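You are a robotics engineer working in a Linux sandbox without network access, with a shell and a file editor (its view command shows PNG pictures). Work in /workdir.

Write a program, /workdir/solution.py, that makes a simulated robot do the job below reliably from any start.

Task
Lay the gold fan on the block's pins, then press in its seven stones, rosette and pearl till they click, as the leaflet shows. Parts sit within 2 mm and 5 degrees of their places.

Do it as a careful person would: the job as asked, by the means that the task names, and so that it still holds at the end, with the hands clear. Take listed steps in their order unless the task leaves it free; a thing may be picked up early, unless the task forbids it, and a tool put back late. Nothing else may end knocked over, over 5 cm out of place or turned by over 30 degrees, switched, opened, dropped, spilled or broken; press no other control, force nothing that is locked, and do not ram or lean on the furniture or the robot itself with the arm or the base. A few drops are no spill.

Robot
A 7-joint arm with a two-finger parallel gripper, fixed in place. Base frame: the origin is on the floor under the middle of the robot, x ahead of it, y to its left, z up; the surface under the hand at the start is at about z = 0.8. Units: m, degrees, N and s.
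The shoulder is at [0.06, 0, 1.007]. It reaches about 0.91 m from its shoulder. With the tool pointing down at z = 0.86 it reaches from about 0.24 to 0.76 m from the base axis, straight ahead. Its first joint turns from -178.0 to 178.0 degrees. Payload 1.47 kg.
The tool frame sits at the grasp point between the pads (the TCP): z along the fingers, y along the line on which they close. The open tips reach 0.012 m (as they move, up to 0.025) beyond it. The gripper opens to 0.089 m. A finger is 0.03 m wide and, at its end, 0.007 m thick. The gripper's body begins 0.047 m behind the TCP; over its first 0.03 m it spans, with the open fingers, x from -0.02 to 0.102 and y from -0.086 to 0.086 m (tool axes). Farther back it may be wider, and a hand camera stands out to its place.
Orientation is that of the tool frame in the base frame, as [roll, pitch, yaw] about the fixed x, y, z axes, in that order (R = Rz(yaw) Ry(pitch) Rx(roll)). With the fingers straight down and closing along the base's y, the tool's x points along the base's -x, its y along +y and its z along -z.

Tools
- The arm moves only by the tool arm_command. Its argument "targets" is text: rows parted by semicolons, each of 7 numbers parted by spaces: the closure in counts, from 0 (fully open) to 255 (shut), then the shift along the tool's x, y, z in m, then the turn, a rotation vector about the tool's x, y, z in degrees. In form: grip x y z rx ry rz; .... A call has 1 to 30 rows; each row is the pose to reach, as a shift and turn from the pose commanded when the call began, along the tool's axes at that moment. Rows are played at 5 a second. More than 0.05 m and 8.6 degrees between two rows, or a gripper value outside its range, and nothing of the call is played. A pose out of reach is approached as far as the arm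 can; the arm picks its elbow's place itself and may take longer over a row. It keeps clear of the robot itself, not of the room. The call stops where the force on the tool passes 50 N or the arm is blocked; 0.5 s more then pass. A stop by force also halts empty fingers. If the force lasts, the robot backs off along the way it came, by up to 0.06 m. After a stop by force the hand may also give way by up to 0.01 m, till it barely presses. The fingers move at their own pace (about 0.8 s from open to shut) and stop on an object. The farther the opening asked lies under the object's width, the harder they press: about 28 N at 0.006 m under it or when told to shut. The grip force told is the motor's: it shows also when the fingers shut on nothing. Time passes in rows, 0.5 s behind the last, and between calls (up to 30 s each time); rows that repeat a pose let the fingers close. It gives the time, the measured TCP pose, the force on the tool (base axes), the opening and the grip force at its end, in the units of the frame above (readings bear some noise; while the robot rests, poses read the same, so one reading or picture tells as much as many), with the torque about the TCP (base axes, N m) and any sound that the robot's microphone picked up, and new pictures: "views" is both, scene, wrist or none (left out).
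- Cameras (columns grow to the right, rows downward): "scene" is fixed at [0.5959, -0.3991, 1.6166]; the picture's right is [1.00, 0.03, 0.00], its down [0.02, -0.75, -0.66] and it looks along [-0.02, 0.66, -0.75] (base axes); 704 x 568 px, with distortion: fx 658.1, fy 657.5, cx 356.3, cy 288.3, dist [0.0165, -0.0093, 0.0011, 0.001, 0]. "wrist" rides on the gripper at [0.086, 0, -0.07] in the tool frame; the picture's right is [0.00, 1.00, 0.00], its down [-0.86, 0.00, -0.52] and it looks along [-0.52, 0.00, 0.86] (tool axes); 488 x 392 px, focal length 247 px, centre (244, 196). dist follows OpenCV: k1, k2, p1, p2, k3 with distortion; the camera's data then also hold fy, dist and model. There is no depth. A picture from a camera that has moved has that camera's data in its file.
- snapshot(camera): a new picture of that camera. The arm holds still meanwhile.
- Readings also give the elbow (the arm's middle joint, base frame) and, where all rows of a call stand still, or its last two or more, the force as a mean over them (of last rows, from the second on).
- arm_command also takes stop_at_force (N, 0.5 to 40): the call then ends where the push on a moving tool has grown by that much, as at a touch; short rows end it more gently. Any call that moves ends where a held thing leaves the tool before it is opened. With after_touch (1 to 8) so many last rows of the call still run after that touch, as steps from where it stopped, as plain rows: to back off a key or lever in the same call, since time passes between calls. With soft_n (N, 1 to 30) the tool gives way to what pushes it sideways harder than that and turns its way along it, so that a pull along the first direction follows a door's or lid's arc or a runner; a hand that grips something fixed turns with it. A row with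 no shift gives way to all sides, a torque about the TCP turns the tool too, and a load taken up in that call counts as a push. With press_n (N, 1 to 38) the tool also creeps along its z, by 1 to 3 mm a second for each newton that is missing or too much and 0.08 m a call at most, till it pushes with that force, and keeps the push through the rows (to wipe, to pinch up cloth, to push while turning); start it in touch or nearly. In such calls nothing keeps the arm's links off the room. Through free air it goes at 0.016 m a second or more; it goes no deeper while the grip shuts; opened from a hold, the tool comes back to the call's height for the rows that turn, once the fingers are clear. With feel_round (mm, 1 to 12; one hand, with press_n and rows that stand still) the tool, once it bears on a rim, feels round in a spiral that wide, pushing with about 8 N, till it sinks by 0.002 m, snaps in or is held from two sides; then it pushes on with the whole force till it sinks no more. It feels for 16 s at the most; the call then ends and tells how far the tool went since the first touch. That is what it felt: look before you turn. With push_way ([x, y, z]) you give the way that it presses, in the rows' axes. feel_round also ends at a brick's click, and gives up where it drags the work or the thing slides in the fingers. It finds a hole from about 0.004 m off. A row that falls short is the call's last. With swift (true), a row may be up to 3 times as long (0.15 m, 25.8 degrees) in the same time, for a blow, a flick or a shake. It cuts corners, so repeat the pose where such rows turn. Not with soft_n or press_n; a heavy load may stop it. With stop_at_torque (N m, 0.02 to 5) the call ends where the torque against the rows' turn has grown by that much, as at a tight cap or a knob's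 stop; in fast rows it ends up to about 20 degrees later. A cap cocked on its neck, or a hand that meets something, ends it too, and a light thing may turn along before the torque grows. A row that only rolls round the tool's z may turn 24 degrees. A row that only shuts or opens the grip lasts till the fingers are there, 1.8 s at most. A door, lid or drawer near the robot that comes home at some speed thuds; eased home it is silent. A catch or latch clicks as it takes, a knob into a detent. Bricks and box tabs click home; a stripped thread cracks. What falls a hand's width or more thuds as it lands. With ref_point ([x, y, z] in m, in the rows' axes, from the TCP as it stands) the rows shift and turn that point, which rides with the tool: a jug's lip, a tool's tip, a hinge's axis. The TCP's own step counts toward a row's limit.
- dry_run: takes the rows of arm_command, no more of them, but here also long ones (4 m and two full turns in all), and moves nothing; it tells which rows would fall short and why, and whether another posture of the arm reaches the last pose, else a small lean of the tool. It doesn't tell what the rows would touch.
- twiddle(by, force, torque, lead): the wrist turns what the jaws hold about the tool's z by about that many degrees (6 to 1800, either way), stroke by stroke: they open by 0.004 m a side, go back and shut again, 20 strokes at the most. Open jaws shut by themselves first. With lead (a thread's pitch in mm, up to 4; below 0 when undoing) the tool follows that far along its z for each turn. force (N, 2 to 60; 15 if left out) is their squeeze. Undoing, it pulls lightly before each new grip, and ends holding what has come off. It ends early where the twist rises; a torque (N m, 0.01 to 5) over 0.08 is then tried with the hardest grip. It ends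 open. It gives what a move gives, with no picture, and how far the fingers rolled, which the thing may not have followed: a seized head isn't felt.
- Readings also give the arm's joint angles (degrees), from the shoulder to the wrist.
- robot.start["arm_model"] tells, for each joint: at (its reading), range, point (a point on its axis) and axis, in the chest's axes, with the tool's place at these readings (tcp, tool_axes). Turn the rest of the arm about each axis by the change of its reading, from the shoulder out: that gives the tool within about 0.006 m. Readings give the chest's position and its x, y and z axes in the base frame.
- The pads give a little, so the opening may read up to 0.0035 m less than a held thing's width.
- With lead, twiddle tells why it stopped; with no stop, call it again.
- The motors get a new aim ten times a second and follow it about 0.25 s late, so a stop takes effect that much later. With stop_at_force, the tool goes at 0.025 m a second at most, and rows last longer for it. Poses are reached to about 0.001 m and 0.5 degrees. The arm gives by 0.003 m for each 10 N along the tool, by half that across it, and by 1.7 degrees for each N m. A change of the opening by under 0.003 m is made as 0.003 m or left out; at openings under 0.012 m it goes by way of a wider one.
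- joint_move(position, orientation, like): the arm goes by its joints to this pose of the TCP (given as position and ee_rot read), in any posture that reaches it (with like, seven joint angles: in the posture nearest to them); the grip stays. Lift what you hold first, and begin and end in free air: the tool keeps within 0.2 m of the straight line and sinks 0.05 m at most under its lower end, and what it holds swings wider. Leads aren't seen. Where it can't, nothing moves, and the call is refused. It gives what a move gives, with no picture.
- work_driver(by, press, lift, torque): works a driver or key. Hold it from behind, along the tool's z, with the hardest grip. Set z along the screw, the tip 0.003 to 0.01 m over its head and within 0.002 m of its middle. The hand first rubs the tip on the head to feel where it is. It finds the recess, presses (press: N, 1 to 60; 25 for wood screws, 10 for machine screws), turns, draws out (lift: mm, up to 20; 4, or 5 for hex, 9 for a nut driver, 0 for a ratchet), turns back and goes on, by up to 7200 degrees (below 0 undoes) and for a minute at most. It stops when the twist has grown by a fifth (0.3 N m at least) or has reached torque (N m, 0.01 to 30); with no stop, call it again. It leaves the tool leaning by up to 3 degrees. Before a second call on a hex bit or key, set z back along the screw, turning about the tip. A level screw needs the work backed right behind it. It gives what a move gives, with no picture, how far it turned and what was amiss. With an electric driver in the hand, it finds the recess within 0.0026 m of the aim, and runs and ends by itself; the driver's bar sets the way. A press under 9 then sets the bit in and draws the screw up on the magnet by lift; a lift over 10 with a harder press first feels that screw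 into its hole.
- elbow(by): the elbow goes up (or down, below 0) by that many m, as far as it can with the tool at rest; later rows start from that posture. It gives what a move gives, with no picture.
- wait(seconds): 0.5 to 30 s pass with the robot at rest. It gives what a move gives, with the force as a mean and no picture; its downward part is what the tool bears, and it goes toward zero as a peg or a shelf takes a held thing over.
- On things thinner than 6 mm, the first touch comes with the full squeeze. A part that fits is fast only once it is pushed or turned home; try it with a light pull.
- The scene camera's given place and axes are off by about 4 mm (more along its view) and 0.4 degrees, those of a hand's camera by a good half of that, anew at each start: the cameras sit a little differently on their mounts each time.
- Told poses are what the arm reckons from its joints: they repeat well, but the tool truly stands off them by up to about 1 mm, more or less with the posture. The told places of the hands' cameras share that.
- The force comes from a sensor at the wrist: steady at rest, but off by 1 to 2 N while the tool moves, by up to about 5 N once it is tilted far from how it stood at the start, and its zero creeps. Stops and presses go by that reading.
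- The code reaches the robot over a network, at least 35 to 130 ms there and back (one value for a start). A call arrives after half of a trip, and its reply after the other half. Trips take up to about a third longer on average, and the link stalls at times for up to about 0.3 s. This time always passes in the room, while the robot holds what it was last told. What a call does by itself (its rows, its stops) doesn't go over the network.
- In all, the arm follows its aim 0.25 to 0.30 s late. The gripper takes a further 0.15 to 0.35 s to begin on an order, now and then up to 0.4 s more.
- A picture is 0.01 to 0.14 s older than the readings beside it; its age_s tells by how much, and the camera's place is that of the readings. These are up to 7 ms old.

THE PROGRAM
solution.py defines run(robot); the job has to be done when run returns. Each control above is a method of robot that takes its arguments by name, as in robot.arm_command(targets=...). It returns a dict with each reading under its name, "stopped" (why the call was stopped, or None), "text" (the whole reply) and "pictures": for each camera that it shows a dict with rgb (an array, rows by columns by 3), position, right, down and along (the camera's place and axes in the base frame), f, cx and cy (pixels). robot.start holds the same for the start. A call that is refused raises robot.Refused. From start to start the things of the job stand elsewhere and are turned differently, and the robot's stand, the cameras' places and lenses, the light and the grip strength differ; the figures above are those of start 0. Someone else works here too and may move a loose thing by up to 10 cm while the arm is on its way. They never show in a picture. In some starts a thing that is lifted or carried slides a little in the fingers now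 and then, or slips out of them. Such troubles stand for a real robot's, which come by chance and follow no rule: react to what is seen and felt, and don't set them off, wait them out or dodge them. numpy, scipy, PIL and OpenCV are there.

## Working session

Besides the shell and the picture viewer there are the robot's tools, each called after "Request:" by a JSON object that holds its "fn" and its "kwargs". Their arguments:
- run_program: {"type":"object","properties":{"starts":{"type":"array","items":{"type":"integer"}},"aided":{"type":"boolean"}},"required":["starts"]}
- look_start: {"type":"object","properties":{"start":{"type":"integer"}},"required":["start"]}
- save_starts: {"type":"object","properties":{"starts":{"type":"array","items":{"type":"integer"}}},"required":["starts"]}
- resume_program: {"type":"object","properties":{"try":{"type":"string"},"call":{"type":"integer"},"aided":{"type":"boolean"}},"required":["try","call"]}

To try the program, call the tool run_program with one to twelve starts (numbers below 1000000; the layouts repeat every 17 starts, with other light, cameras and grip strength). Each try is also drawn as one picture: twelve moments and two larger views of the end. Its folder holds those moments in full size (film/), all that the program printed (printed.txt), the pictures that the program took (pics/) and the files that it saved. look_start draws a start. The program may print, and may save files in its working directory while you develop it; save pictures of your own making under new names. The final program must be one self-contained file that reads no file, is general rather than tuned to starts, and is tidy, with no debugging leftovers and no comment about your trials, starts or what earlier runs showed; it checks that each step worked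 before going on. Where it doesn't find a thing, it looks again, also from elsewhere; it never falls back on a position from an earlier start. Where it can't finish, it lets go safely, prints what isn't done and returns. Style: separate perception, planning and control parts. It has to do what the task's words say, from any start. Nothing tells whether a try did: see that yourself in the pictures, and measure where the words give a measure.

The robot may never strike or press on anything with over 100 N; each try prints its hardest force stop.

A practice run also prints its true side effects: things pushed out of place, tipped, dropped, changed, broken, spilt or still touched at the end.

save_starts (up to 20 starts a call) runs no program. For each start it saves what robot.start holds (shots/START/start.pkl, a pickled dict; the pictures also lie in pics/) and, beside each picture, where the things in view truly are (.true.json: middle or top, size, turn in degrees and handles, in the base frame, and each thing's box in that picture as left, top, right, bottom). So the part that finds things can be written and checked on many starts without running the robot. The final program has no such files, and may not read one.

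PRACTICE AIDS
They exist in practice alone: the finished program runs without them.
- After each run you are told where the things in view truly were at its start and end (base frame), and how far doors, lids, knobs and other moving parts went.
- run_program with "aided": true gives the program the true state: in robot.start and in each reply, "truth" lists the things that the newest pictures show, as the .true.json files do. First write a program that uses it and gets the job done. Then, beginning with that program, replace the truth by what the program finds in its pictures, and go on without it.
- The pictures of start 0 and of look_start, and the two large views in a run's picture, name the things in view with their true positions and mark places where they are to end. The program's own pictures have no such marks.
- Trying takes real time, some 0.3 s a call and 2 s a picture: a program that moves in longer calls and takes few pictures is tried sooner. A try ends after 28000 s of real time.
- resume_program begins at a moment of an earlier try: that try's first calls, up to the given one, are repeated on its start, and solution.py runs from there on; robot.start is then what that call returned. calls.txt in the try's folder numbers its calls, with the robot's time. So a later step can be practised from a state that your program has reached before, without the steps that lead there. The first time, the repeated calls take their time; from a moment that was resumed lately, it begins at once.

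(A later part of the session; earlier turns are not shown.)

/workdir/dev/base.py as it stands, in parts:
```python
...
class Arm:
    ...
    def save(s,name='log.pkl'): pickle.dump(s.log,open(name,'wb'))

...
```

```bash
cd /workdir; cmp solution.py dev/final_v6.py && echo same; grep -n -i "left the tool\|thud" runs/037_*/calls.txt runs/038_*/calls.txt | cut -c1-300; head -3 runs/038_start314/calls.txt | cut -c1-300; ls runs/038_start314 runs/038_start314/pics | head -80
```

```text
same
1 1.7 s joint_move
2 3.3 s arm_command
3 3.4 s snapshot
runs/038_start314:
calls.txt
film
film.png
pics
printed.txt
solution.py

runs/038_start314/pics:
000_scene.json
000_scene.png
000_wrist.json
000_wrist.png
003_wrist.json
003_wrist.png
006_wrist.json
006_wrist.png
008_wrist.json
008_wrist.png
011_wrist.json
011_wrist.png
013_wrist.json
013_wrist.png
016_wrist.json
016_wrist.png
019_wrist.json
019_wrist.png
023_wrist.json
023_wrist.png
025_wrist.json
025_wrist.png
030_wrist.json
030_wrist.png
035_wrist.json
035_wrist.png
041_wrist.json
041_wrist.png
045_wrist.json
045_wrist.png
047_wrist.json
047_wrist.png
052_wrist.json
052_wrist.png
059_wrist.json
059_wrist.png
069_wrist.json
069_wrist.png
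072_wrist.json
072_wrist.png
077_wrist.json
077_wrist.png
082_wrist.json
082_wrist.png
098_wrist.json
098_wrist.png
100_wrist.json
100_wrist.png
106_wrist.json
106_wrist.png
109_wrist.json
109_wrist.png
113_wrist.json
113_wrist.png
119_wrist.json
119_wrist.png
129_wrist.json
129_wrist.png
131_wrist.json
131_wrist.png
135_wrist.json
135_wrist.png
140_wrist.json
140_wrist.png
150_wrist.json
150_wrist.png
153_wrist.json
153_wrist.png
157_wrist.json
157_wrist.png
164_wrist.json
```

```bash
cd /workdir; sed -n 240,620p solution.py
```

```text
    return [contour[:, 0].astype(np.float32) + 0.5 for index, contour in enumerate(contours)
            if tree[0, index, 3] < 0 and cv2.contourArea(contour) >= smallest]


class View:
    """One picture, white-balanced, with the camera that took it."""

    def __init__(self, picture, opening=None, mount_error=Pose()):
        left, _, right = np.linalg.svd(np.c_[picture["right"], picture["down"], picture["along"]])
        self.told = Pose(picture["position"], left @ right)
        self.camera = self.told @ mount_error
        self.tool = self.told @ CAMERA_MOUNT.inverse()
        self.opening = opening
        self.focal = np.array([picture["f"], picture.get("fy", picture["f"])])
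        self.centre = np.array([picture["cx"], picture["cy"]])
        self.radial = np.asarray(picture.get("dist", (0, 0)))[:2]

        rgb = cv2.GaussianBlur(np.asarray(picture["rgb"], np.float32), (0, 0), 0.5)
        self.shape = rgb.shape[:2]
        smooth = cv2.GaussianBlur(rgb, (0, 0), 0.7)
        ratios = np.log(smooth[..., ::2] + 8) - np.log(smooth[..., 1:2] + 8)
        cast = self._colour_cast(ratios[(smooth[..., 1] > 50) & (smooth[..., 1] < 220)][::7])
        ratios -= cast
        self.hue = np.degrees(np.arctan2(ratios[..., 1], ratios[..., 0]))
        self.saturation = np.linalg.norm(ratios, axis=2)
        self.chroma = (rgb[..., ::2] + 8) * np.exp(-cast) - (rgb[..., 1:2] + 8)
        self.light = rgb.mean(axis=2)

    @staticmethod
    def _colour_cast(ratios):
        """The commonest near-grey colour is taken to be grey."""
        cast = np.zeros(2, np.float32)
        for reach in (0.2, 0.12, 0.07):
            near = ratios[np.linalg.norm(ratios - cast, axis=1) < reach]
            if len(near):
                cast = np.median(near, axis=0)
        return cast

    def _distortion(self, plane):
        square = np.minimum((plane ** 2).sum(axis=-1, keepdims=True), 1.0)
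        return 1 + self.radial[0] * square + self.radial[1] * square ** 2

    def project(self, points, camera=None):
        inside = (camera or self.camera).local(points)
        plane = inside[..., :2] / np.maximum(inside[..., 2:], 5 * MM)
        return plane * self._distortion(plane) * self.focal + self.centre

    def on_level(self, pixels, z):
        """Where the pixels' rays meet the height z."""
        plane = (np.asarray(pixels) - self.centre) / self.focal
        plane = plane / self._distortion(plane)
        rays = np.concatenate([plane, np.ones_like(plane[..., :1])], -1) @ self.camera.axes.T
        length = (z - self.camera.position[2]) / np.minimum(rays[..., 2:], -1e-3)
        return self.camera.position + rays * length

    def silhouette(self, solids, scale=1, grow=0):
        """The mask that convex solids (in the base frame) cover."""
        mask = np.zeros(np.multiply(self.shape, scale), np.uint8)
        for solid in solids:
            corners = np.clip(self.project(solid) * scale - 0.5, -2e4, 2e4)
            cv2.fillConvexPoly(mask, cv2.convexHull(np.round(corners * 16).astype(np.int32)), 1, shift=4)
        return cv2.dilate(mask, np.ones((2 * grow + 1,) * 2, np.uint8)) if grow else mask

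    def hidden(self, solids=(), grow=2):
        """The mask of what the fingers and the given solids cover."""
        hand = [] if self.opening is None else finger_boxes(self.opening) + link_boxes(self.opening)
        return self.silhouette([self.tool(piece) for piece in hand] + list(solids), grow=grow)

    def coloured(self, hue, saturation, spread=22):
        return ((np.abs(wrap(self.hue - hue)) < spread) & (self.saturation > saturation[0])
                & (self.saturation < saturation[1])).astype(np.uint8)

    def tone(self, look):
        """An image in which things that look "dark", "bright" or "gold" stand high; gold may glare white."""
        if look == "gold":
            return self.chroma @ hue_axis(GOLD_HUE) + 1.2 * np.maximum(self.light - 190, 0)
        return self.light if look == "bright" else -self.light

    def gold(self):
        """The mask of gold, with the glare that it surrounds."""
        mask = self.coloured(GOLD_HUE - 8, FAN.saturation, 30)
        hulls = np.zeros_like(mask)
        for patch in patches(cv2.dilate(mask, np.ones((5, 5), np.uint8)), 300):
            cv2.fillConvexPoly(hulls, cv2.convexHull(patch.astype(np.int32)), 1)
        return mask | (hulls & (self.light > 215))

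    def tint(self, hue):
        """How strongly thin marks differ from their surroundings by this hue."""
        levels = np.clip(self.chroma + 128.5, 0, 255).astype(np.uint8)
        tint = self.chroma + 128 - np.dstack([cv2.medianBlur(levels[..., c].copy(), 35) for c in (0, 1)])
        off = wrap(np.degrees(np.arctan2(tint[..., 1], tint[..., 0])) - hue)
        return np.linalg.norm(tint, axis=2) * (np.abs(off) < 28)

    def sample(self, image, pixels, order=1, outside=0.0):
        return map_coordinates(image, [pixels[..., 1] - 0.5, pixels[..., 0] - 0.5],
                               order=order, cval=outside)

    def from_above(self, image, frame, half_size, step, outside=0.0):
        """The image as it lies on the frame's x-y plane (columns along x, rows along y)."""
        xs, ys = (np.arange(-round(h / step), round(h / step) + 1) * step for h in half_size)
        grid = np.stack([*np.meshgrid(xs, ys), np.zeros((len(ys), len(xs)))], -1)
        return self.sample(image.astype(np.float32), self.project(frame(grid)), outside=outside)


# --- Fitting a known shape to its edges --------------------------------------

@dataclass
class Edges:
    """Points of a shape's outline, with the edge found for each in a view."""
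    points: np.ndarray
    pixels: np.ndarray
    normals: np.ndarray
    sought: int

    def misfit(self, view, pose, camera=None):
        return ((view.project(pose(self.points), camera) - self.pixels) * self.normals).sum(axis=1)


@dataclass
class Fit:
    pose: Pose
    support: float     # the share of the visible outline that lies on an edge
    count: int         # and how many points that is
    shares: list       # the support in each view that the shape is not hidden from
    closeness: float   # a smooth form of the support, for comparing poses
    edges: list


def outline(view, solids, pose, spacing=1.5):
    """Evenly spaced points (in the shape's frame) of its outline, their pixels and normals."""
    points, normals = [], []
    for solid in solids:
        pixels = view.project(pose(solid))
        ring = cv2.convexHull(pixels.astype(np.float32), returnPoints=False)[:, 0]
        ring = np.append(ring, ring[0])
        sides = np.diff(pixels[ring], axis=0)
        run = np.r_[0, np.cumsum(np.linalg.norm(sides, axis=1))]
        marks = np.arange(spacing / 2, run[-1], max(spacing, run[-1] / 600))
        side = np.searchsorted(run, marks) - 1
        share = ((marks - run[side]) / (run[side + 1] - run[side]))[:, None]
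        points.append(solid[ring[side]] * (1 - share) + solid[ring[side + 1]] * share)
        normals.append(unit(sides[side][:, ::-1] * (1, -1)))
    points, normals = np.vstack(points), np.vstack(normals)
    pixels = view.project(pose(points))
    keep = np.ones(len(points), bool)
    if len(solids) > 1:
        body = view.silhouette([pose(solid) for solid in solids], scale=4)
        for out in (0.45, 2.5):
            keep &= view.sample(body, (pixels + out * normals) * 4, order=0) == 0
    return points[keep], pixels[keep], normals[keep]


def find_edges(view, solids, pose, look, hidden, reach, lowest):
    """Search across the outline for where the shape's look ends.

    look is a hue or the name of a tone. Outline points under the height lowest are
    left out: the foot of a shiny wall mirrors the ground and has no clear edge.
    """
    points, pixels, normals = outline(view, solids, pose)
    keep = points[:, 2] >= lowest
    for out in (-2, 0, 2):
        keep &= view.sample(hidden, pixels + out * normals, order=0, outside=1) == 0
    points, pixels, normals = points[keep], pixels[keep], normals[keep]
    steps = np.arange(-reach - 0.75, reach + 0.76, 0.25)
    across = pixels[:, None] + steps[:, None] * normals[:, None]
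    if isinstance(look, str):
        profile = view.sample(view.tone(look), across, order=3)
    else:
        colours = np.stack([view.sample(view.chroma[..., c], across, order=3) for c in (0, 1)], -1)
        own = hue_axis(look)
        strength = np.maximum((colours[:, :len(steps) // 2] @ own).max(axis=1, initial=0), 8)
        contrast = unit(strength[:, None] * own - colours[:, -4:].mean(axis=1))
        profile = (colours * contrast[:, None]).sum(axis=2)
    fall = profile[:, :-4] - profile[:, 4:]
    peak = np.clip(fall.argmax(axis=1), 1, fall.shape[1] - 2)
    before, top, after = (fall[np.arange(len(peak)), peak + k] for k in (-1, 0, 1))
    offset = steps[peak + 2] + 0.125 * (before - after) / np.minimum(before - 2 * top + after, -1e-6)
    found = (top > 2.5) & (top >= before) & (top >= after)
    return Edges(points[found], (pixels + offset[:, None] * normals)[found], normals[found], len(points))


def fit_shape(views, solids, guess, look, freedom, reaches=(6, 4, 2.5, 2), behind=(), lowest=-1.0):
    """Move a shape from its guess until its outline lies on the views' edges.

    freedom says how far the guess may be off along (mm) and about (degrees) the
    shape's own axes; behind lists solids that may hide it.
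    """
    scale = np.multiply(freedom, (MM, MM, MM, 1, 1, 1))
    masks = [view.hidden(behind) for view in views]
    change = np.zeros(6)
    for reach in reaches:
        edges = [find_edges(view, solids, guess.varied(change * scale), look, mask, reach, lowest)
                 for view, mask in zip(views, masks)]

        def misfit(trial):
            pose = guess.varied(trial * scale)
            return np.concatenate([found.misfit(view, pose) for view, found in zip(views, edges)])

        for tolerance in (reach / 2, reach / 4, reach / 6, reach / 6):
            errors = misfit(change)
            slopes = np.stack([misfit(change + step) - errors for step in 0.01 * np.eye(6)], 1) / 0.01
            weighted = slopes / (1 + (errors[:, None] / tolerance) ** 2)
            change -= np.linalg.solve(weighted.T @ slopes + np.eye(6), weighted.T @ errors + change)
    pose = guess.varied(change * scale)
    errors = [np.abs(found.misfit(view, pose)) for view, found in zip(views, edges)]
    counts, sought = [int((each < 0.7).sum()) for each in errors], [max(found.sought, 1) for found in edges]
    closeness = (1 / (1 + (np.concatenate(errors) / 0.8) ** 2)).sum() / sum(sought)
    shares = [count / total for count, total in zip(counts, sought) if total > 8]
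    return Fit(pose, sum(counts) / sum(sought), sum(counts), shares, closeness, edges)


def fit_fan(views, guess, freedom, behind=(), look="gold"):
    return fit_shape(views, FAN.solids, guess, look, freedom, (8, 5, 3, 2, 2), behind, lowest=3.4 * MM)


def fit_part(views, kind, guess, freedom, behind=()):
    return fit_shape(views, kind.solids, guess, kind.hue, freedom, (7, 4, 3, 2), behind)


def fit_block(views, guess, freedom, behind=()):
    return fit_shape(views, [BLOCK], guess, "dark", freedom, (12, 7, 4, 2, 2), behind, lowest=-0.8 * MM)


def calibrate_mount(views, fits):
    """The hand camera's error on its mount, from views of the fan lying still.

    Also gives the fan's pose and the largest shift that any view needs to agree.
    """
    mount_scale = np.array([2 * MM] * 3 + [0.25] * 3)
    fan_scale = np.array([10 * MM, 10 * MM, 0.05 * MM, 0.05, 0.05, 5])
    arm_scale = np.array([0.3 * MM] * 3 + [0.05] * 3)
    middle = np.mean([fit.pose.position for fit in fits], axis=0)
    fan = Pose.flat((*middle[:2], TABLE_Z), fits[0].pose.yaw)
    if np.mean([fit.pose.tilt for fit in fits]) > 1:
        fan_scale[2:5] = 3 * MM, 3, 3

    def unpack(values):
        return (Pose().varied(values[:6] * mount_scale), fan.varied(values[6:12] * fan_scale),
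                values[12:].reshape(-1, 6) * arm_scale)

    def misfit(values):
        mount, pose, slacks = unpack(values)
        return np.concatenate([fit.edges[0].misfit(view, pose.varied(slack), view.told @ mount)
                               for view, fit, slack in zip(views, fits, slacks)] + [0.3 * values])

    values = least_squares(misfit, np.zeros(12 + 6 * len(views))).x
    mount, pose, slacks = unpack(least_squares(misfit, values, loss="soft_l1", f_scale=0.3).x)
    return mount, pose, float(np.linalg.norm(slacks[:, :3], axis=1).max())


# --- Finding things ------------------------------------------------------------

def overlap(first, second):
    """Intersection over union of two point sets' convex hulls."""
    first, second = (cv2.convexHull(np.float32(points)) for points in (first, second))
    shared = cv2.intersectConvexConvex(first, second)[0]
    return shared / max(cv2.contourArea(first) + cv2.contourArea(second) - shared, 1e-6)


def hull_centre(pixels):
    moments = cv2.moments(cv2.convexHull(np.float32(pixels)))
    return np.array([moments["m10"], moments["m01"]]) / max(moments["m00"], 1e-6)


def centred_on(view, solid, pixel, pose):
    """The pose, slid level until the solid's silhouette is centred on the pixel."""
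    z = pose(solid)[:, 2].mean()
    pose = pose.shifted(view.on_level(pixel, z) - pose(solid).mean(axis=0))
    for _ in range(2):
        pose = pose.shifted(view.on_level(pixel, z) - view.on_level(hull_centre(view.project(pose(solid))), z))
    return pose


def spot_blocks(view):
    """(score, pose) of each brown patch that is shaped like the block; either end may be the front."""
    mask = cv2.morphologyEx(view.coloured(-32, (0.11, 0.9), 26), cv2.MORPH_OPEN, np.ones((3, 3), np.uint8))
    found = []
    for patch in patches(mask, 400):
        ground = view.on_level(patch, TABLE_Z + BLOCK_HEIGHT / 2)
        _, (width, depth), angle = cv2.minAreaRect(np.float32(ground[:, :2] / MM))
        pose = Pose.flat((0, 0, TABLE_Z + BLOCK_HEIGHT), angle if width > depth else angle + 90)
        pose = centred_on(view, BLOCK, hull_centre(patch), pose)
        score = overlap(patch, view.project(pose(BLOCK)))
        if score > 0.72:
            found.append((score, pose))
    return found


def best_block(views):
    found = [(score, pose) for view in views for score, pose in spot_blocks(view)
             if 0.3 < np.linalg.norm(pose.position[:2]) < 0.85]
    return max(found, key=lambda pair: pair[0])[1] if found else None


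def pins_to_front(view, block):
    """The block's pose, turned end for end if its pins show at the other side."""
    def roughness(pose):
        spots = [view.from_above(np.log(view.light + 8), pose.shifted(pose.axes @ (pin + UP * PIN_HEIGHT / 2)),
                                 (6 * MM, 6 * MM), 0.5 * MM) for pin in PINS]
        return min(spot.std() for spot in spots)

    return max((block, turned_round(block)), key=roughness)


def spot_fan(view, z, behind=()):
    """(score, pose) of the best match of the fan's outline to the gold in a view."""
    step, half = 2 * MM, 50
    mask = view.gold() & (1 - view.hidden(behind))
    template = np.zeros((2 * half + 1,) * 2, np.float32)
    for solid in FAN.solids:
        cv2.fillConvexPoly(template, cv2.convexHull(np.round(solid[:, :2] / step + half).astype(np.int32)), 1)
    best = (0.0, None)
    for patch in patches(mask, 150):
        ground = view.on_level(patch, z + PLATE_TOP)
        if not 3000 < cv2.contourArea(np.float32(ground[:, :2] / MM)) < 14000:
            continue
        frame = Pose(ground.mean(axis=0))
        gold = view.from_above(mask, frame, (0.15, 0.15), step)
        for yaw in range(0, 360, 3):
            turned = cv2.warpAffine(template, cv2.getRotationMatrix2D((half, half), -yaw, 1), template.shape)
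            shared = cv2.matchTemplate(gold, turned, cv2.TM_CCORR)
            _, most, _, place = cv2.minMaxLoc(shared)
            score = most / (gold.sum() + turned.sum() - most)
            if score > best[0]:
                shift = (np.array(place) + half - len(gold) // 2) * step
                best = (score, Pose.flat((*(frame.position[:2] + shift), z), yaw))
    return best


def match_outline(views, frame, half_size, segments, yaws):
    """Where a bright flat shape lies on the frame's plane: (score, pose).

    segments are (start, end, weight) of its edges, which have the bright side on their left.
    """
    step, total, seen = 2 * MM, 0, 0
    for view in views:
        light = view.from_above(np.where(view.hidden(), np.nan, np.log(view.light + 8)),
                                frame, half_size, step, outside=np.nan)
        slope = np.stack(np.gradient(cv2.GaussianBlur(light, (7, 7), 1.2))[::-1], -1)
        slope /= np.maximum(np.linalg.norm(slope, axis=2, keepdims=True), 0.06)
        total, seen = total + np.nan_to_num(slope), seen + np.isfinite(slope)
    slope = np.float32(total / np.maximum(seen, 1))
    half = int(max(np.linalg.norm(end) for segment in segments for end in segment[:2]) / step) + 2
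    best = (0.0, None)
    for yaw in yaws:
        kernel, length = np.zeros((2 * half + 1, 2 * half + 1, 2), np.float32), 0
        for start, end, weight in segments:
            count = int(np.linalg.norm(np.subtract(end, start)) / step)
            line = np.linspace(start, end, count) @ turn(0, 0, yaw)[:2, :2].T
            columns, rows = np.round(line / step).astype(int).T + half
            np.add.at(kernel, (rows, columns), weight * unit(line[-1] - line[0])[::-1] * (-1, 1))
            length += count * (weight > 0)
        score = sum(cv2.filter2D(slope[..., c], -1, kernel[..., c], borderType=cv2.BORDER_CONSTANT)
                    for c in (0, 1)) / length
        _, most, _, place = cv2.minMaxLoc(score)
        if most > best[0]:
            shift = (np.array(place) - np.array(score.shape[::-1]) // 2) * step
            best = (most, frame @ Pose.flat((*shift, 0), yaw))
    return best


def find_leaflet(views, block):
    """The leaflet stands beside the block; its white foot is a straight edge on the table."""
    half, past = LEAFLET[:, 0].max(), 0.04
    foot = [((-half, 0), (half, 0), 1), ((-half - past, 0), (-half, 0), -1), ((half, 0), (half + past, 0), -1)]
    frame = block @ Pose(BLOCK.mean(axis=0) * (1, 1, 0) - UP * BLOCK_HEIGHT)
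    score, pose = match_outline(views, frame, (0.7, 0.13), foot, np.arange(-20, 20.1, 0.5))
    if score < 0.3:
        return None
    fit = fit_shape(views, [LEAFLET_FACE], pose, "bright", (20, 5, 1, 0.5, 0, 1), (24, 12, 6, 3, 2))
    return Pose.flat((*fit.pose.position[:2], TABLE_Z), fit.pose.yaw) if fit.support > 0.4 else None


def find_mat(views, block):
    corners = [(-0.13, -0.06), (0.13, -0.06), (0.13, 0.06), (-0.13, 0.06)]
    sides = [(corners[k - 1], corners[k], 1) for k in range(4)]
    frame = block.shifted(UP * (MAT_HEIGHT - BLOCK_HEIGHT))
    score, pose = match_outline(views, frame, (0.6, 0.3), sides, np.arange(-30, 30.1, 1.5))
    if score < 0.4:
        return None
    return fit_shape(views, [MAT], pose, "bright", (5, 5, 0, 0, 0, 2), (4, 2.5, 2), lowest=-0.1 * MM).pose
```

```bash
cd /workdir; sed -n 620,950p solution.py
```

```text
    return fit_shape(views, [MAT], pose, "bright", (5, 5, 0, 0, 0, 2), (4, 2.5, 2), lowest=-0.1 * MM).pose


def halves(patch):
    """A patch cut across its longer way; two stones of one colour may touch."""
    offsets = patch - hull_centre(patch)
    side = offsets @ np.linalg.svd(offsets, full_matrices=False)[2][0] > 0
    return patch[side], patch[~side]


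def coloured_patches(view, kind, hidden):
    """The patches that have a kind's colour.

    The rosette's thin ring and the pale pearl change much with the light, so each has several masks.
    """
    def cleaned(mask, *operations):
        mask = mask & (1 - hidden)
        for operation in operations:
            mask = cv2.morphologyEx(mask, operation, np.ones((3, 3), np.uint8))
        return patches(mask, 14)

    if kind is ROSETTE:
        tint = view.tint(kind.hue)
        return (cleaned(tint > 9, cv2.MORPH_CLOSE) + cleaned(tint > 24, cv2.MORPH_CLOSE)
                + cleaned(tint > 7.5, cv2.MORPH_DILATE, cv2.MORPH_CLOSE))
    if kind is PEARL:
        pink, usual = view.coloured(kind.hue, kind.saturation, 28), np.median(view.light[hidden == 0])
        masks = [pink & (view.light > 0.8 * usual), pink & (view.light > 0.45 * usual), pink | (view.light > 215)]
        return [patch for mask in masks for patch in cleaned(mask, cv2.MORPH_OPEN, cv2.MORPH_CLOSE)
                if view.sample(pink, patch, order=0).mean() > 0.25]
    return cleaned(view.coloured(kind.hue, kind.saturation), cv2.MORPH_CLOSE)


def stands_out(view, kind, pose):
    """Whether a coloured patch has the surroundings that such a part would have."""
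    def circle(image, radius, height):
        return view.sample(image, view.project(pose(lathe([(radius, height)], sides=24))))

    if kind is ROSETTE:   # a gold ring on a white body
        gold = view.chroma @ hue_axis(GOLD_HUE)
        ring = np.percentile(np.max([circle(gold, radius, 11.5) for radius in (7, 8, 9)], axis=0), 40)
        beside = max(np.percentile(circle(gold, 14, 9), 75), circle(gold, 2.5, 11.5).min())
        return ring > beside + 3 and np.median(circle(view.saturation, 14, 9)) < 0.25
    return (pose.position[2] > TABLE_Z + BLOCK_HEIGHT / 2
            or np.percentile(circle(view.saturation, 2.3 * kind.radius / MM, kind.height / MM / 2), 40) < 0.25)


def spot_small(view, kind, surface_of, behind=()):
    """(score, pose) of each patch that looks like a part of this kind standing on something.

    surface_of(view, pixel, height) gives the level of what stands under a pixel.
    """
    def match(patch):
        pixel, solid = hull_centre(patch), kind.solids[0]
        pose = centred_on(view, solid, pixel, Pose(UP * surface_of(view, pixel, solid[:, 2].mean())))
        return overlap(patch + 0.5 * unit(patch - pixel), view.project(pose(solid))), pose

    matches, found = [], []
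    for patch in coloured_patches(view, kind, view.hidden(behind, grow=2 * (kind is ROSETTE))):
        whole = match(patch)
        split = 0.3 < whole[0] < 0.6 and len(patch) > 60 and kind not in (ROSETTE, PEARL)
        pair = [match(half) for half in halves(patch)] if split else []
        matches += pair if pair and min(score for score, _ in pair) > 0.65 else [whole]
    for score, pose in sorted(matches, key=lambda pair: -pair[0]):
        apart = all(np.linalg.norm(pose.position - other.position) > kind.radius for _, other in found)
        if score > 0.5 and apart and stands_out(view, kind, pose):
            found.append((score, pose))
    return found


def petal_yaw(view, rosette):
    """The rosette's turn, such that its x axis passes between two petals."""
    angle = np.radians(np.arange(0, 360, 1.5))
    hidden, light = view.hidden(), np.log(view.light + 8)
    radius = (15.6 - 0.9 * np.cos(12 * angle)) * MM
    rim = np.c_[radius * np.cos(angle), radius * np.sin(angle), np.full(len(angle), 6 * MM)]

    def edge_strength(yaw):
        pixels = view.project(Pose.flat(rosette.position, yaw)(rim))
        across = 0.7 * unit(np.roll(pixels, 1, 0) - np.roll(pixels, -1, 0))[:, ::-1] * (1, -1)
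        step = view.sample(light, pixels + across) - view.sample(light, pixels - across)
        return (np.tanh(np.abs(step) / 0.15) * (view.sample(hidden, pixels, order=0, outside=1) == 0)).sum()

    yaws = np.arange(0, 30, 2.5)
    wave = sum(edge_strength(yaw) * np.exp(12j * np.radians(yaw)) for yaw in yaws)
    return float(np.degrees(np.angle(wave)) / 12)


# --- What is known about the workplace -----------------------------------------

@dataclass(eq=False)
class Part:
    kind: Kind
    pose: Pose
    trust: float = 1.0      # grows with each sighting, falls when it is missed
    distance: float = 1.0   # of the camera that gave its pose

    @property
    def grip_point(self):
        return self.pose(UP * self.kind.grip_height)

    @property
    def bottom(self):
        return self.pose.position[2] if self.pose.tilt <= 3 else self.body()[:, 2].min()

    def solids(self):
        return [self.pose(solid) for solid in self.kind.solids]

    def body(self):
        return self.pose(self.kind.body)


def resting(part, bench, tilt=0.0, direction=0.0):
    """The part's pose if it rests where it is with its top tipped in that direction."""
    axes = turn(0, 0, direction) @ turn(0, tilt, 0)
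    tipped = Part(part.kind, Pose(part.grip_point - axes @ UP * part.kind.grip_height, axes))
    return tipped.pose.shifted(UP * (bench.level(part.grip_point) - tipped.bottom))


def measure_stone(views, part, bench):
    """A stone may stand upright, propped on an edge or on its head, or lie on its side or its shoulder."""
    def fit_as(tilt, direction, freedom, doubt):
        fit = fit_part(views, part.kind, resting(part, bench, tilt, direction), freedom, behind)
        afloat = bench.afloat(Part(part.kind, fit.pose))
        return fit.closeness - doubt - min((afloat / (8 * MM)) ** 2, 0.25), fit

    def best(options):
        return max(options, key=lambda option: option[0])

    behind = [] if bench.on_block(part) else [bench.block(BLOCK_TOP)]
    height = 3 if len(views) > 1 else 0
    options = [fit_as(0, 0, (3, 3, height / 3, 0, 0, 0), 0)]
    if options[0][0] < 0.8:
        free = (height, 3, 3, 10, 0, 0)
        lying = best(fit_as(100, direction, free, 0) for direction in range(0, 360, 30))[1]
        options += [fit_as(tilt, heading(lying.pose.axes[:, 2]), free, 0.04) for tilt in (90, 112)]
    if options[0][0] < 0.8 and height:
        options += [fit_as(tilt, 0, (3, 3, height, 0, 0, 0), doubt) for tilt, doubt in ((0, 0.02), (180, 0.06))]
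        propped = fit_as(0, 0, (3, 3, height, 15, 15, 0), 0.07)
        options += [propped] if propped[1].pose.tilt > 10 else []
    return best(options)[1]


def measure_rosette(views, part, bench):
    """The rosette may lie flat or lean on something."""
    fit = fit_part(views, ROSETTE, resting(part, bench), (3, 3, 1 if len(views) > 1 else 0, 0, 0, 0))
    if fit.support < 0.55:
        leaning = max((fit_part(views, ROSETTE, resting(part, bench, 22, direction), (3, 3, 4, 10, 10, 0))
                       for direction in range(0, 360, 45)), key=lambda other: other.support)
        if leaning.support > fit.support + 0.12 and leaning.pose.tilt > 12:
            return leaning
    fit.pose = Pose.flat(fit.pose.position, petal_yaw(views[-1], fit.pose))
    return fit


def measure_fan(views, part, bench):
    """The fan may lie flat or lean on something."""
    fit = fit_fan(views, part.pose, (4, 4, 1, 1, 1, 3))
    if fit.support < 0.85:
        leaning = max((fit_fan(views, part.pose.varied((0, 0, 0, *tip, 0)), (8, 8, 10, 10, 10, 5))
                       for tip in itertools.product((-12, 0, 12), repeat=2)), key=lambda other: other.support)
        if leaning.support > fit.support + 0.1:
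            return leaning
    return fit


def measure(views, part, bench):
    """Fit a loose part to close views, the first of them from above."""
    fit = {FAN: measure_fan, ROSETTE: measure_rosette}.get(part.kind, measure_stone)(views, part, bench)
    afloat = bench.afloat(Part(part.kind, fit.pose))
    if afloat < 3.5 * MM:
        fit.pose = fit.pose.shifted(-UP * afloat)
    return fit


def measure_held(view, held, turned):
    """Fit a held part; the pads fix it across the fingers only. turned says that it may have turned in them."""
    guess = view.tool @ held.pose
    if held.kind is FAN:
        return fit_fan([view], guess, (3, 3, 2, 3, 3, 3))
    fit = fit_part([view], held.kind, Pose.flat(guess.position, view.tool.yaw), (1.0, 0.3, 0.6, 0, 0, 0))
    twist = wrap(petal_yaw(view, fit.pose) - guess.yaw, 30) if turned and held.kind is ROSETTE else 0
    # A part that has slid down the pads looks as if it had moved towards the camera's side.
    ray, forward = unit(fit.pose.position - view.camera.position), view.tool.axes[:, 0]
    drift = max((fit.pose.position - guess.position) @ forward, 0)
    fit.pose = Pose(fit.pose.position - ray * drift / (ray @ forward), turn(0, 0, twist) @ guess.axes)
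    return fit


def turned_round(block):
    return block @ Pose.flat(2 * BLOCK.mean(axis=0) * (1, 1, 0), 180)


def facing_robot(block):
    return block if block.axes[:, 1] @ block.position > 0 else turned_round(block)


class Bench:
    """The things on the bench, as last seen."""

    def __init__(self, block):
        self.block = block
        self.frame = facing_robot(block)   # x along the bench, y away from the robot
        self.leaflet = self.mat = None
        self.loose, self.seated = [], []
        self.handled = set()   # the kinds that the hand has held; only those can have fallen on the block

    @property
    def fan(self):
        return next((part for part in self.seated + self.loose if part.kind is FAN), None)

    def level(self, points):
        """The height of the surface under points; one on the block's very edge counts as on the block."""
        z = TABLE_Z
        for pose, solid, doubt in ((self.mat, MAT, 0), (self.block, BLOCK, 2 * MM)):
            if pose:
                z = np.where(inset(pose.local(points), solid) > -doubt, pose.position[2], z)
        if self.seated:
            flat = self.fan.pose.local(points)
            capped = any(part.kind is ROSETTE for part in self.seated)
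            hub_radius, hub_top = (ROSETTE.radius, PEARL_SEAT) if capped else (FAN.radius, ROSETTE_SEAT)
            z = z + np.select([np.linalg.norm(flat[..., :2], axis=-1) < hub_radius,
                               np.abs(beyond(flat, SOCKETS) - 1.8 * MM) < 1.2 * MM, beyond_plate(flat) < 0],
                              [hub_top + SNAP_TRAVEL, RIM_TOP, PLATE_TOP])
        return z

    def surface_of(self, view, pixel, height):
        """The level of what stands under a pixel, which shows a point this high over it."""
        on_block = np.array([PEARL_SEAT + SNAP_TRAVEL, ROSETTE_SEAT + SNAP_TRAVEL, PLATE_TOP, 0])
        for z in (*(self.block.position[2] + on_block), TABLE_Z + MAT_HEIGHT):
            if self.level(view.on_level(pixel, z + height)) >= z - MM:
                return z
        return TABLE_Z

    def afloat(self, part):
        """How far a part hangs over all that it could rest on; negative if it is sunk under it."""
        levels = self.level(part.body())
        return part.bottom - np.clip(part.bottom, levels.min(), levels.max())

    def on_block(self, part):
        return part.grip_point[2] > self.block.position[2]

    def stands_level(self, part):
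        """Whether the part stands upright rather than propped on an edge."""
        foot = part.pose.position
        core, sole = (self.level(foot + lathe([(radius, 0)], sides=12)) for radius in (2, part.kind.radius / MM - 1.5))
        return part.pose.tilt < 8 and abs(foot[2] - core.min()) < 2 * MM and sole.max() < core.min() + MM

    def covers(self, kind=None):
        """Solids in front of which no part of this kind is looked for."""
        solids = [solid for part in self.seated if part.kind is kind for solid in part.solids()]
        if kind is ROSETTE and self.fan:
            solids += map(self.fan.pose, FAN.solids[:len(EYELETS)] if self.seated else FAN.solids)
        return solids + ([self.leaflet(LEAFLET)] if self.leaflet else [])

    def lacks(self, kind):
        """Whether a part of this kind is unaccounted for."""
        wanted = [FAN, *(other for other, _ in SETTINGS)].count(kind)
        return sum(part.kind is kind and part.trust > 0.3 for part in self.seated + self.loose) < wanted

    def note_fan(self, view):
        """Bring the loose fan up to date with a view; gives it if it shows."""
        score, pose = spot_fan(view, TABLE_Z, self.covers())
        if pose and inset(self.block.local(pose.position), BLOCK) > -0.05:
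            score, pose = max((score, pose), spot_fan(view, self.block.position[2], self.covers()),
                              key=lambda pair: pair[0])
        if score < 0.7 or inset(self.frame.local(pose.position), BENCH_AREA) < 0:
            return None
        if not self.fan:
            self.loose.append(Part(FAN, pose))
        self.fan.pose = pose
        return self.fan

    def note(self, view):
        """Bring the small loose parts up to date with a view; gives those that show."""
        sighted = []
        for kind in SMALL_KINDS:
            for score, pose in spot_small(view, kind, self.surface_of, self.covers(kind)):
                distance = np.linalg.norm(pose.position - view.camera.position)
                if inset(self.frame.local(pose.position), BENCH_AREA) < 0 or distance > 0.55:
                    continue
                part = self.nearest(kind, pose.position, 12 * MM)
                if not part and self.on_block(Part(kind, pose)) and not (kind in self.handled and self.lacks(kind)):
                    continue
                if not part:
                    part = Part(kind, pose, trust=0.0)
                    self.loose.append(part)
                part.trust = min(part.trust + score ** 3, 2.0)
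                if distance < part.distance + 0.02 or np.linalg.norm(pose.position - part.pose.position) > 6 * MM:
                    part.pose, part.distance = pose, distance
                sighted.append(part)
        for part in self.loose:
            if part.kind in SMALL_KINDS and part not in sighted and self.in_plain_view(part, view):
                part.trust /= 3
        self.loose = [part for part in self.loose if part.trust > 0.1]
        return sighted

    def in_plain_view(self, part, view):
        middle = part.pose(UP * part.kind.height / 2)
        hidden = view.hidden(self.covers(part.kind) + ([] if self.on_block(part) else [self.block(BLOCK)]), grow=8)
        return (np.linalg.norm(middle - view.camera.position) < 0.35
                and not view.sample(hidden, view.project(middle[None]), order=0, outside=1)[0])

    def forget(self, part):
        self.loose = [other for other in self.loose if other is not part]

    def nearest(self, kind, point, within):
        near = [part for part in self.loose
                if part.kind is kind and np.linalg.norm((part.pose.position - point)[:2]) < within]
        return min(near, key=lambda part: np.linalg.norm(part.pose.position - point), default=None)

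    def neighbour(self, part):
        """The nearest other loose part, if it is close enough to be in the fingers' way."""
        def distance(other):
            return np.linalg.norm(other.grip_point - part.grip_point) - other.kind.radius

        return min((other for other in self.loose if other is not part and distance(other) < 0.04),
                   key=distance, default=None)

    def likeliest(self, kind, point):
        """The part of a kind to take next: one that has fallen on the block, else the nearest sure one."""
        return max((part for part in self.loose if part.kind is kind), default=None,
                   key=lambda part: (self.on_block(part), min(part.trust, 0.8),
                                     -np.linalg.norm(part.pose.position - point)))


# =============================================================================
# Planning
# =============================================================================

SHOULDER = np.array([0.06, 0.0, 1.007])
```

View /workdir/runs/038_start314/film.png

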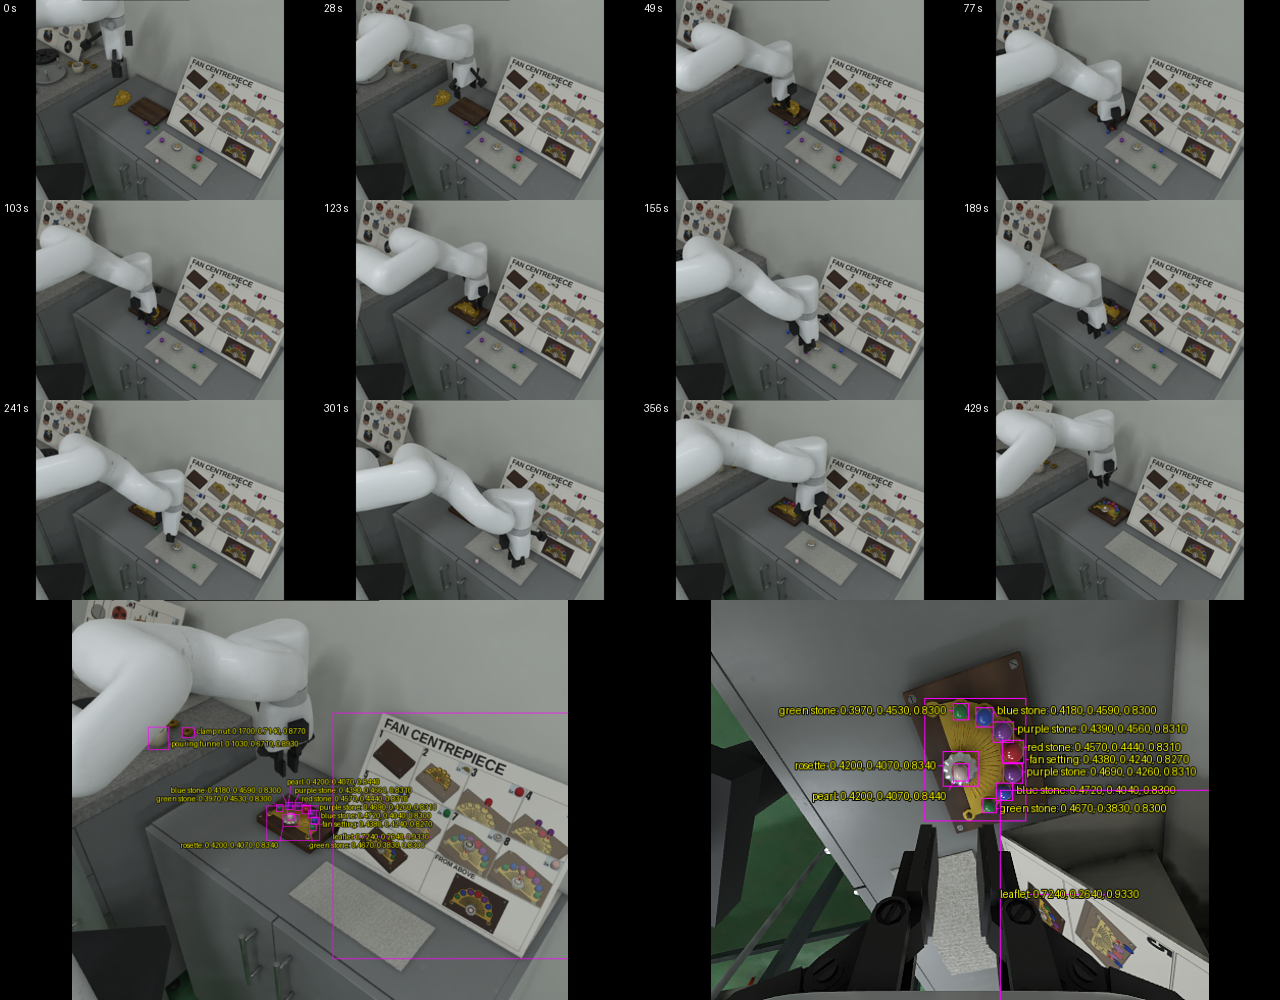

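```bash
cd /workdir; python3 - <<'E'
from PIL import Image, ImageDraw
import glob
fs=sorted(glob.glob('runs/038_start314/pics/*_wrist.png'))
fs=[f for f in fs if int(f.split('/')[-1][:3])>=59]
print([f.split('/')[-1][:3] for f in fs])
W,H=244,196
im=Image.new('RGB',(W*7,H*((len(fs)+6)//7)))
for i,f in enumerate(fs):
    t=Image.open(f).convert('RGB').resize((W,H)); ImageDraw.Draw(t).text((3,3),f.split('/')[-1][:3],fill='yellow'); im.paste(t,((i%7)*W,(i//7)*H))
im.save('dev/m314.png')
E
```

```text
['059', '069', '072', '077', '082', '098', '100', '106', '109', '113', '119', '129', '131', '135', '140', '150', '153', '157', '164', '173', '176', '180', '184', '193', '196', '200', '206', '214', '217', '221', '227', '231', '233', '237', '243', '256', '258', '262', '267']
```

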